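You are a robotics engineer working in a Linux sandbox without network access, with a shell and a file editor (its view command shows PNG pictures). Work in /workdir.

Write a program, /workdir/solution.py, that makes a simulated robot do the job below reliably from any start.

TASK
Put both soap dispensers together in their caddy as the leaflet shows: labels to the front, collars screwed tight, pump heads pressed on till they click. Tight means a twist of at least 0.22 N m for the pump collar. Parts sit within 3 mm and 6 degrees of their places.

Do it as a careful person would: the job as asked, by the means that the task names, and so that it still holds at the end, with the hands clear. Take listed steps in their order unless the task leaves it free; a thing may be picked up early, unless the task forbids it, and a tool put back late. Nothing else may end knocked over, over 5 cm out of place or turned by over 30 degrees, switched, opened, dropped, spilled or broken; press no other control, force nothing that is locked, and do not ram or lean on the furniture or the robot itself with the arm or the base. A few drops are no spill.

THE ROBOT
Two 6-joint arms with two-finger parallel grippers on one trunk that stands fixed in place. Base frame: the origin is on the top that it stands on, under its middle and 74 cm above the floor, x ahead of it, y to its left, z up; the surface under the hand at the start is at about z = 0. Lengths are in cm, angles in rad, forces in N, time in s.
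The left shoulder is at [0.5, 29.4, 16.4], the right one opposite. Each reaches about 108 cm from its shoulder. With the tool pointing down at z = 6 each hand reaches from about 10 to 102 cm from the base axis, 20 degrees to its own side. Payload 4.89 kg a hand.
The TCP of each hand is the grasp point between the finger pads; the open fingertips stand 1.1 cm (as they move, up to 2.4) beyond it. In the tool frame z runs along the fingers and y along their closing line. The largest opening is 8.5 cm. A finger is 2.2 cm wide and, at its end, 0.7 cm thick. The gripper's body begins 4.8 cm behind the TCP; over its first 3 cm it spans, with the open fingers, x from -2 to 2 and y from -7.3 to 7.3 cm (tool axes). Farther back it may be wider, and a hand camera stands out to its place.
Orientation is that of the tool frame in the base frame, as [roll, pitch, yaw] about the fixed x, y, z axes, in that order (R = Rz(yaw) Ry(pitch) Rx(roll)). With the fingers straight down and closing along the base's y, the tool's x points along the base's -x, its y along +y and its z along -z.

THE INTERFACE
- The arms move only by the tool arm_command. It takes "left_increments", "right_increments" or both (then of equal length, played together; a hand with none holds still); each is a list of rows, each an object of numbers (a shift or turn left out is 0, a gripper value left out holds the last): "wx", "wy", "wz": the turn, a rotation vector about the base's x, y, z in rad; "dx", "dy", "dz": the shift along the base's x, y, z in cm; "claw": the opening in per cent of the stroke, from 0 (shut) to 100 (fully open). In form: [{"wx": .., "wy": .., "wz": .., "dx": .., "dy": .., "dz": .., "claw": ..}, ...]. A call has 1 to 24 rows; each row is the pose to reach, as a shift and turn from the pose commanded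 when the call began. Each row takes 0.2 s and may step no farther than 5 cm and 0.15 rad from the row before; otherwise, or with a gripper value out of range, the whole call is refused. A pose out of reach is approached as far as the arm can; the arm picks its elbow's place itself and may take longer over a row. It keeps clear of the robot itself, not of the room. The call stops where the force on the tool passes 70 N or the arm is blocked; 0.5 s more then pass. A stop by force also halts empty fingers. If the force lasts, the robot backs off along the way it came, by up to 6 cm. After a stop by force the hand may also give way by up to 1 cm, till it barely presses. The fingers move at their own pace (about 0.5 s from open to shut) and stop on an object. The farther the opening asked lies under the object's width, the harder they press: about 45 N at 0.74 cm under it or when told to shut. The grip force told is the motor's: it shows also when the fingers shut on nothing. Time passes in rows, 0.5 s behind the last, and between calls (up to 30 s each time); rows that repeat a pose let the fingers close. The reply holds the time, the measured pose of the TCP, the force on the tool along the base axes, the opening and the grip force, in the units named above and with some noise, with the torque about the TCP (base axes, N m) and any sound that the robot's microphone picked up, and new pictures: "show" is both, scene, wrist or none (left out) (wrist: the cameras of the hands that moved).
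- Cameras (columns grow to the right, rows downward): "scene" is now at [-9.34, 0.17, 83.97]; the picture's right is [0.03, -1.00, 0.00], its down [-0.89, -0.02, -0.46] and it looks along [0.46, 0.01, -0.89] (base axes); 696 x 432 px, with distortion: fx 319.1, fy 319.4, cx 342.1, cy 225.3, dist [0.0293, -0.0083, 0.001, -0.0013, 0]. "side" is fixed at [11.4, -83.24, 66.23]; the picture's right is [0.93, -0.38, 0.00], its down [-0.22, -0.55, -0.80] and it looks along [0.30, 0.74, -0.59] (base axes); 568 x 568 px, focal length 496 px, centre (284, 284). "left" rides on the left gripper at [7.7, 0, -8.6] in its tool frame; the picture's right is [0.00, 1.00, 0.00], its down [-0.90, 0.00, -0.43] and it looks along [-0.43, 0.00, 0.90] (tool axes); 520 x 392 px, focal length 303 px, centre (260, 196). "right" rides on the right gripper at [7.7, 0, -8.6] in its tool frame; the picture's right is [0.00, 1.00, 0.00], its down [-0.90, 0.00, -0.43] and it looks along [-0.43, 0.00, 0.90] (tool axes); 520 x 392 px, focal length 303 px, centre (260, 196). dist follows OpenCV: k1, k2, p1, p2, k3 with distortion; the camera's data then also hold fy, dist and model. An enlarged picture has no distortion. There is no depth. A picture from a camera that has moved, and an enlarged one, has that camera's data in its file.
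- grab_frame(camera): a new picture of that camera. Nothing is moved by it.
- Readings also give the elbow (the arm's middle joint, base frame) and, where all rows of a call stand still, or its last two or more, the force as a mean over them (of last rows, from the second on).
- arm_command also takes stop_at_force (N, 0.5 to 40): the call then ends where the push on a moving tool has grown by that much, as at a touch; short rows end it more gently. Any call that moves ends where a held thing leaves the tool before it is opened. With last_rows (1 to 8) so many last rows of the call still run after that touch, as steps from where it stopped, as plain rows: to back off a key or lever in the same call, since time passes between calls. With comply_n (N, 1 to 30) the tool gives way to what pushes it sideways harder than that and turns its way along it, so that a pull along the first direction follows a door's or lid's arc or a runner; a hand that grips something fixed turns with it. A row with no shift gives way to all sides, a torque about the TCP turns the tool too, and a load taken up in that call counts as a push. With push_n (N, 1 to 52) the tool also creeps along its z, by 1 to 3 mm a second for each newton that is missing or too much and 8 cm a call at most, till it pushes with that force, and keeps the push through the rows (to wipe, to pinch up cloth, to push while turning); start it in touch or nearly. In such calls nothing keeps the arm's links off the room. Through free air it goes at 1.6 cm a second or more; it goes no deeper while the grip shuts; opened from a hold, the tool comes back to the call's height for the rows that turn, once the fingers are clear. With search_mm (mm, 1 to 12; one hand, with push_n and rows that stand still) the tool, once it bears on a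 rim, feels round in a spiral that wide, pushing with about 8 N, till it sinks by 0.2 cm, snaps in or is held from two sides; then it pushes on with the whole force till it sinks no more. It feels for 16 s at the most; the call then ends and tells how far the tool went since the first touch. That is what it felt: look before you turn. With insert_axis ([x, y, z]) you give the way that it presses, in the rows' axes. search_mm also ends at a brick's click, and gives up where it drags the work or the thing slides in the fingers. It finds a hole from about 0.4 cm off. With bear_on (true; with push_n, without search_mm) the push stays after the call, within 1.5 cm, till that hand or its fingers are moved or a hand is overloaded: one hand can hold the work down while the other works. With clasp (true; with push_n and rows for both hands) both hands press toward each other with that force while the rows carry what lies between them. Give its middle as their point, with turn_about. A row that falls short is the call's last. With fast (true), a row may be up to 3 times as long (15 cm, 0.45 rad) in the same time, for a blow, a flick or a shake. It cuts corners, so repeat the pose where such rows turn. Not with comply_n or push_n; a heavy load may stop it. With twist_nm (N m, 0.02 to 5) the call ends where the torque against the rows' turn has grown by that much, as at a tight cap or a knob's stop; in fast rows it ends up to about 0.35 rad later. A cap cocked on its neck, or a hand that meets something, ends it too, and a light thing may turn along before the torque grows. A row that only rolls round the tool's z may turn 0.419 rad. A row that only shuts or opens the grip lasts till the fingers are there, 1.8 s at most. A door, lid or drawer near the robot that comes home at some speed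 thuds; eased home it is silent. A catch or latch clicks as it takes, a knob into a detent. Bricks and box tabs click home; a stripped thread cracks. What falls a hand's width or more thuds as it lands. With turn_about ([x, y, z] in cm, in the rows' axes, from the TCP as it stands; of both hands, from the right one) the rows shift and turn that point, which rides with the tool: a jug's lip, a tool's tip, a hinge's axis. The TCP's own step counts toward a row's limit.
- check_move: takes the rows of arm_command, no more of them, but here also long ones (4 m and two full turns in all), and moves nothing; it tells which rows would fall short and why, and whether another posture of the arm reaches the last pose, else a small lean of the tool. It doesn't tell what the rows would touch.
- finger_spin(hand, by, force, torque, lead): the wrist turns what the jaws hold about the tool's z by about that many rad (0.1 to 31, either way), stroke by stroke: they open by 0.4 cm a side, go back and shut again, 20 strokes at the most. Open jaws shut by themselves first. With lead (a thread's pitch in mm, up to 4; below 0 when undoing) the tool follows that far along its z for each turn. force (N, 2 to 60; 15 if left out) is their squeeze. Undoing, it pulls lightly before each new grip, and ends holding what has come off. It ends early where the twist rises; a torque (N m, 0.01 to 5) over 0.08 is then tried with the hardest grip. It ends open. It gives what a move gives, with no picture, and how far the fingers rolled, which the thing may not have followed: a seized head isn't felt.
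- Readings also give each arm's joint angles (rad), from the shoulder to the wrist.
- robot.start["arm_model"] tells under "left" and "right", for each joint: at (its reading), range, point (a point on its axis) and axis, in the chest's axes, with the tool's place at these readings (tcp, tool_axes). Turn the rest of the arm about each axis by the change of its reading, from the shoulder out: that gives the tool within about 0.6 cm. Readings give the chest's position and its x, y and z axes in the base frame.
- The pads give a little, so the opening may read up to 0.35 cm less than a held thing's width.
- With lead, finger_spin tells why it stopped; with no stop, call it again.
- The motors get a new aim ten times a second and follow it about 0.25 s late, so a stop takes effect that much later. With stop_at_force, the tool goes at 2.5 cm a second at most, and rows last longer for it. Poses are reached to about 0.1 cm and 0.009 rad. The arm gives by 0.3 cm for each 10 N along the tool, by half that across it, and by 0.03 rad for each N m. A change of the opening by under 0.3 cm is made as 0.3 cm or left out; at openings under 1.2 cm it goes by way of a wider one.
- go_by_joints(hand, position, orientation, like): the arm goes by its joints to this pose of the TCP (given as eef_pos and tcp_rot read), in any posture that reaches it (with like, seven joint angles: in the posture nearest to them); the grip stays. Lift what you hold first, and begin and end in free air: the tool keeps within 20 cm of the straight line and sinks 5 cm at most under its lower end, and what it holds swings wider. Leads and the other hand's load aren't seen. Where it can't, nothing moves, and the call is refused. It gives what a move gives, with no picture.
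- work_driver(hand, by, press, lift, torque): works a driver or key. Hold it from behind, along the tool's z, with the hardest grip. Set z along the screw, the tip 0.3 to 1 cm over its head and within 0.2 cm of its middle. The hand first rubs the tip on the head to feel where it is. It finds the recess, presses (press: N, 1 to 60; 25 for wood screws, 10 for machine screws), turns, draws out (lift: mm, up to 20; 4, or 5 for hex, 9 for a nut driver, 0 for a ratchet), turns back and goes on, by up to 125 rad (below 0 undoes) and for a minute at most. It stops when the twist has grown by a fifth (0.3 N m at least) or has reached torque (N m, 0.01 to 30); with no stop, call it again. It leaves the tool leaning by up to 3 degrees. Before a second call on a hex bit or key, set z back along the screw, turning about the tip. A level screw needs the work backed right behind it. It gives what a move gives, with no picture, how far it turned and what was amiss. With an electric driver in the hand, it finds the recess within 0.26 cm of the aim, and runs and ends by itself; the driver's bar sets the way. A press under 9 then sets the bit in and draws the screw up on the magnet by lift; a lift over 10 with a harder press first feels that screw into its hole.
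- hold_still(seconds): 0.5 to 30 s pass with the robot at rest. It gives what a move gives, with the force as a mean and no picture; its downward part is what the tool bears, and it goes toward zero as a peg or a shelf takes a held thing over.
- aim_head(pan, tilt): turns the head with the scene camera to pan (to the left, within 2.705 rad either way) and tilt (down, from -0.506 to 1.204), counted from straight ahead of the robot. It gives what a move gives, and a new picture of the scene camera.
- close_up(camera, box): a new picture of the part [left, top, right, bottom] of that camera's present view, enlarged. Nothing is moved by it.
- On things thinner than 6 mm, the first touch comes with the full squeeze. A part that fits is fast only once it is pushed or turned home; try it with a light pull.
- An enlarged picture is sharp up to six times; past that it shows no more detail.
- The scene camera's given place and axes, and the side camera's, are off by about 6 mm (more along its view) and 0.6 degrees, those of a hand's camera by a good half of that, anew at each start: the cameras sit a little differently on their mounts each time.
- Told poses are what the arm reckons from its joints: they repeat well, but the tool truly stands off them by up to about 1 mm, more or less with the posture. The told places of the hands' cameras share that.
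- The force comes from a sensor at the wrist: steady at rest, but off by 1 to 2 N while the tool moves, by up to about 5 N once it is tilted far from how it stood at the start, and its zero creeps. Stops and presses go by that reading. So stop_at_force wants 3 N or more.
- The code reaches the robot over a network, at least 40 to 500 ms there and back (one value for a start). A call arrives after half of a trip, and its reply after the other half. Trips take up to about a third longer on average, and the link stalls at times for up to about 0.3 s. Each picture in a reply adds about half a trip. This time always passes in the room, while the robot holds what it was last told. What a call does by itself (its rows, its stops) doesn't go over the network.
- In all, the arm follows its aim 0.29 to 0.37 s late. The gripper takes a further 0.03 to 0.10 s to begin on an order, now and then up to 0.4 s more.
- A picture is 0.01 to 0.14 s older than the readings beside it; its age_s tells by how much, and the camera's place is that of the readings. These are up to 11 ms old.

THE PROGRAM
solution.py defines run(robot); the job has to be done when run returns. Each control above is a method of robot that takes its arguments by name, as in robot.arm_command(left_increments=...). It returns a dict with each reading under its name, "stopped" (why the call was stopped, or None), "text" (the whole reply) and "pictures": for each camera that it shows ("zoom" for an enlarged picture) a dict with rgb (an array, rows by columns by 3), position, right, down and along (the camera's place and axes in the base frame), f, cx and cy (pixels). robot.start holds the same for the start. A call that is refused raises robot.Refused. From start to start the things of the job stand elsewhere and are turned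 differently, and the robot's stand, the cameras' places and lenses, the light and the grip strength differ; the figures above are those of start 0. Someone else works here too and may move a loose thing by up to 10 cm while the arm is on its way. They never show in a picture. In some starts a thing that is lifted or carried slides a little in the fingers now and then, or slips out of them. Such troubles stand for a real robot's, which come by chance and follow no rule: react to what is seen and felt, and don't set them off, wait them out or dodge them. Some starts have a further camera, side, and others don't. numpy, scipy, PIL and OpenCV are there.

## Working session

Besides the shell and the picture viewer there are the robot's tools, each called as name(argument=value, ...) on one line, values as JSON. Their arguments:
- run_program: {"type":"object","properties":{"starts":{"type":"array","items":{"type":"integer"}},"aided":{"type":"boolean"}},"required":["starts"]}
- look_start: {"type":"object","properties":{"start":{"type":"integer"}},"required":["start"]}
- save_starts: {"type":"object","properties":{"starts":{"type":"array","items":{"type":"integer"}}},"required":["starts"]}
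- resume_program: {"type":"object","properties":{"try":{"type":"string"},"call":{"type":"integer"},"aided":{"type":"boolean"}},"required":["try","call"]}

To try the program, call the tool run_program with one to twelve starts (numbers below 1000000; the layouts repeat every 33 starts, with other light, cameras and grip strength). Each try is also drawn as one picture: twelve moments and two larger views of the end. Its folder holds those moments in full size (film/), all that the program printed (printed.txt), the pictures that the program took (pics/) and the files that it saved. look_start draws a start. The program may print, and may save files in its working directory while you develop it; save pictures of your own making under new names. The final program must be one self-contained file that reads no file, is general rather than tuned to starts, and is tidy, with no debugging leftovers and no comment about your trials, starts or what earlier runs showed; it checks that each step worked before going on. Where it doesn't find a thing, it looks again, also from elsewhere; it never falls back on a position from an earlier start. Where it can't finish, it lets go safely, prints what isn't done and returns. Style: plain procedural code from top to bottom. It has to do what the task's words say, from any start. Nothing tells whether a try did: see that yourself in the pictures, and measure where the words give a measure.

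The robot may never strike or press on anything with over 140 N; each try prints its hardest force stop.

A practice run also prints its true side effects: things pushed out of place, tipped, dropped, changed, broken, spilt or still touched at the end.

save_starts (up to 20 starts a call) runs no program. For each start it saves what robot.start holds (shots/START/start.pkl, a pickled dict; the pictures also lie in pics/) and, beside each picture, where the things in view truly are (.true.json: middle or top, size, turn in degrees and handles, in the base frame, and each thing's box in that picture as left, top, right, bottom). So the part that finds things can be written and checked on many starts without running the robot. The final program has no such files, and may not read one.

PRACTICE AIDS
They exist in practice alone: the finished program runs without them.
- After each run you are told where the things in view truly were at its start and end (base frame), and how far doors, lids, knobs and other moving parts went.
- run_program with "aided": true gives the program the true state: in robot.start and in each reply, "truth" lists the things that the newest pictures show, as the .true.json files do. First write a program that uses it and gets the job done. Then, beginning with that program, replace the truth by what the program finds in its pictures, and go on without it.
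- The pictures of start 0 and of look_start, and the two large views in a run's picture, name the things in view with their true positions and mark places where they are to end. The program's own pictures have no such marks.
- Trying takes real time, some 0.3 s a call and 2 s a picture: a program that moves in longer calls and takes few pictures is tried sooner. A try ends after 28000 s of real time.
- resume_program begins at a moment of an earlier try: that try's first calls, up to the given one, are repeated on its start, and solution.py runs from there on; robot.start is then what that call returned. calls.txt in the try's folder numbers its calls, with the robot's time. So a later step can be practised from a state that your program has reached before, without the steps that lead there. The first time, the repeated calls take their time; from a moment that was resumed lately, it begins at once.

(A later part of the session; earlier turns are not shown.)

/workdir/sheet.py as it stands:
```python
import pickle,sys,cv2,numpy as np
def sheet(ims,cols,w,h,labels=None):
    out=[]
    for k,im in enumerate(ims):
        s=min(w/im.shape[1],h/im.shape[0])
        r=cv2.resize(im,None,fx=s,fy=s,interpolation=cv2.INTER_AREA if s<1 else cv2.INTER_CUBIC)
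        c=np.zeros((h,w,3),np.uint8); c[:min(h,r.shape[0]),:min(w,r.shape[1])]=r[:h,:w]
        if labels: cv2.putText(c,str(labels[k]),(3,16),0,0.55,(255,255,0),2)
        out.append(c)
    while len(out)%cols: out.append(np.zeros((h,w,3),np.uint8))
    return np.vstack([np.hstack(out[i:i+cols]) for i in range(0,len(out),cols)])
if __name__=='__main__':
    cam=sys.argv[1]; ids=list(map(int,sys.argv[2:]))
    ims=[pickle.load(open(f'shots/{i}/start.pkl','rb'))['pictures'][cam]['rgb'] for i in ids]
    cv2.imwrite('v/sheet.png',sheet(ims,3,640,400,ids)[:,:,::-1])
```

```bash
cd /workdir && cmp solution.py final_045.py && ls runs/045_start590 && cat pp.py && OPENBLAS_NUM_THREADS=1 python pp.py runs/045_start590 355 452 5 && cp v/a.png v/a590.png && OPENBLAS_NUM_THREADS=1 python pp.py runs/045_start586 300 352 5 && cp v/a.png v/a586.png
```

```text
calls.txt
film
film.png
pics
printed.txt
solution.py
"""pp.py run t0 t1 [cols] : the program's pictures between two robot times"""
import sys,glob,cv2; sys.path.insert(0,'/workdir')
from sheet import sheet
def pics(run):
    calls=[l.split() for l in open(f'runs/{run}/calls.txt')]
    pc=[(int(c[0]),float(c[1])) for c in calls if c[-1] in('close_up','grab_frame')]
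    fs=[f for f in sorted(glob.glob(f'runs/{run}/pics/*.png'),key=lambda f:int(f.split('/')[-1].split('_')[0])) if not f.split('/')[-1].startswith('000')]
    return list(zip(pc,fs))
sel=[]; a=sys.argv[1:]
while len(a)>=3:
    run,t0,t1=a[:3]; a=a[3:]
    sel+=[(f'{run[-3:]} c{c} {t:.0f}s',f) for (c,t),f in pics(run) if float(t0)<=t<=float(t1) and ('zoom' in f or len(sys.argv[0])>99)]
cols=int(a[0]) if a else 4; w=1560//cols
ims=[(255*(cv2.imread(f)[::-1,::-1]/255.)**0.7).astype('u1') for _,f in sel]
cv2.imwrite('/workdir/v/a.png',sheet(ims,cols,w,int(w*392/520),[l for l,_ in sel])); print(len(sel))Traceback (most recent call last):
  File "/workdir/pp.py", line 12, in <module>
    sel+=[(f'{run[-3:]} c{c} {t:.0f}s',f) for (c,t),f in pics(run) if float(t0)<=t<=float(t1) and ('zoom' in f or len(sys.argv[0])>99)]
                                                         ~~~~^^^^^
  File "/workdir/pp.py", line 5, in pics
    calls=[l.split() for l in open(f'runs/{run}/calls.txt')]
                              ~~~~^^^^^^^^^^^^^^^^^^^^^^^^^
FileNotFoundError: [Errno 2] No such file or directory: 'runs/runs/045_start590/calls.txt'
```

View /workdir/runs/045_start590/film.png

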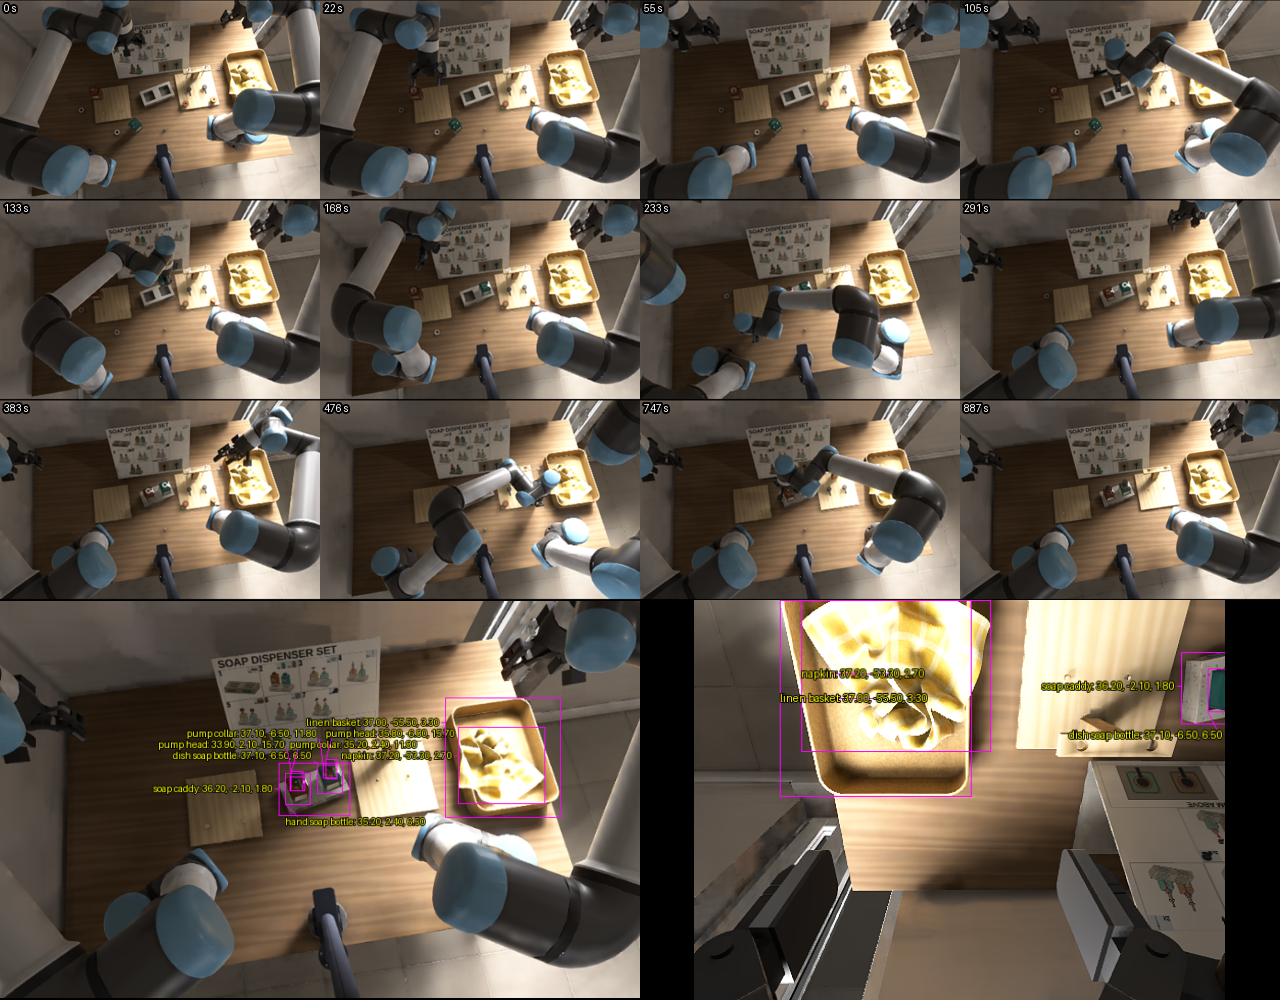

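```bash
cd /workdir && OPENBLAS_NUM_THREADS=1 python pp.py 045_start590 360 370 045_start590 436 452 045_start586 305 312 045_start586 343 350 045_start586 750 755 4
```

```text
13
```

View /workdir/v/a.png

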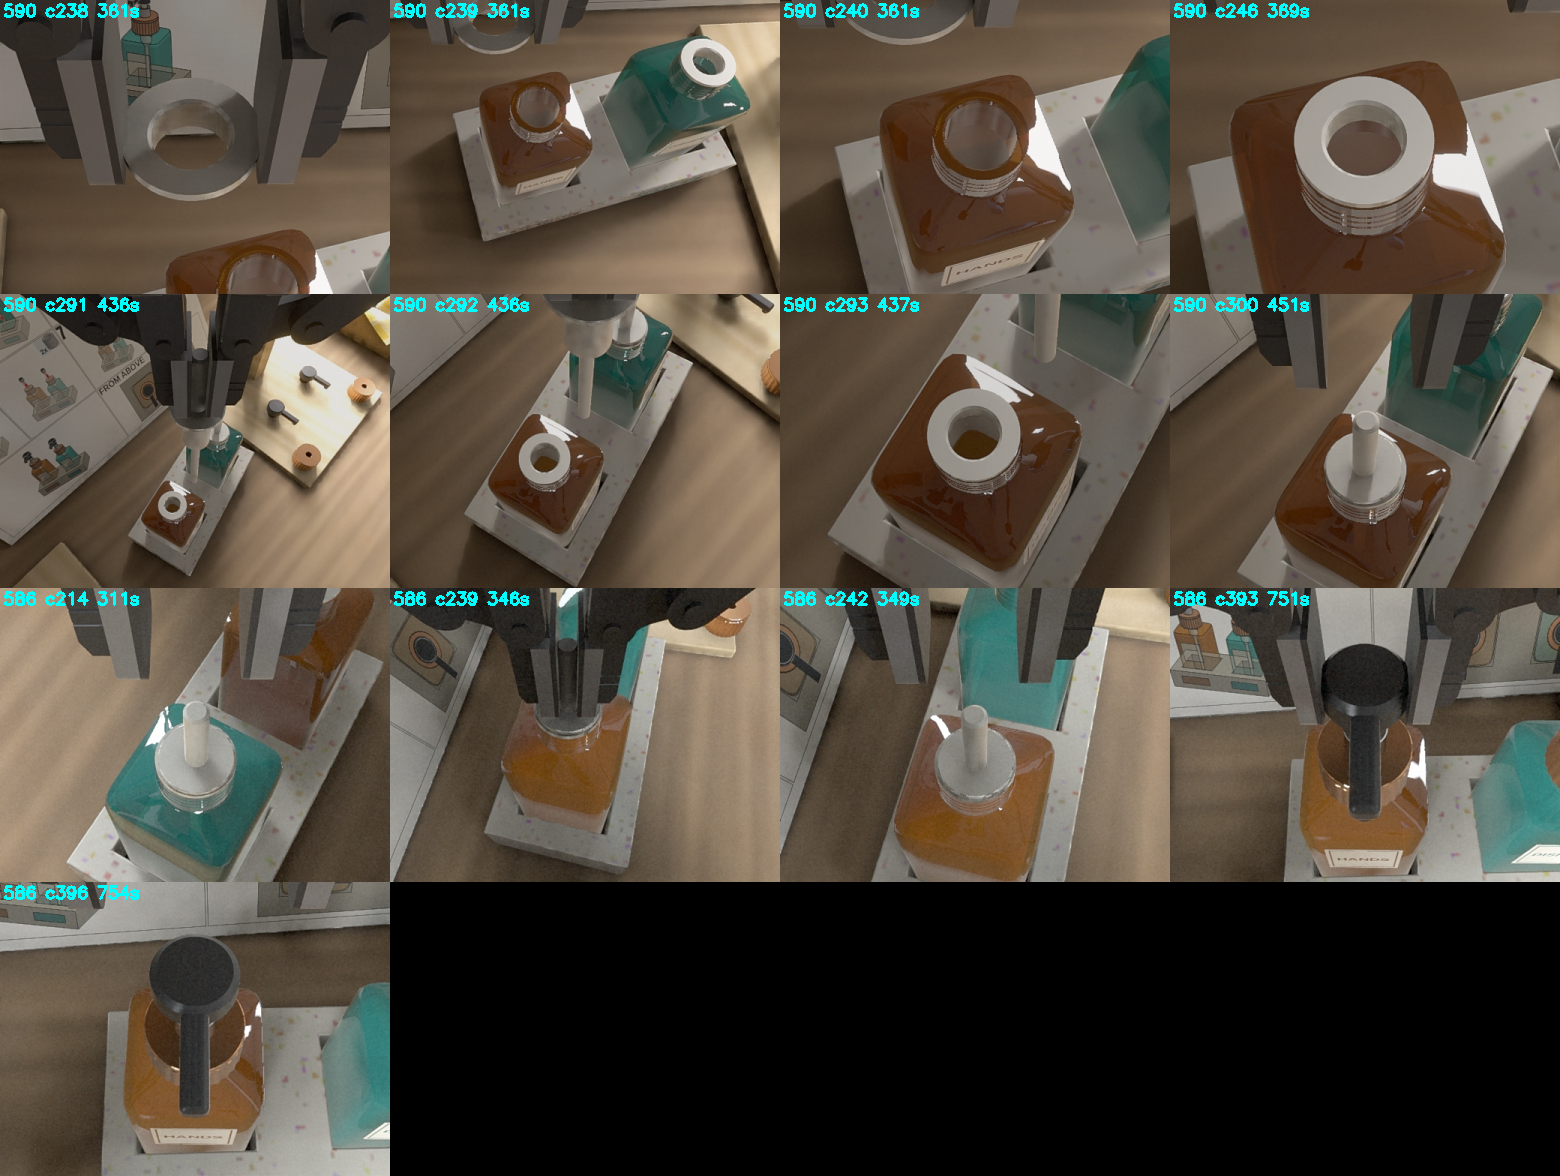

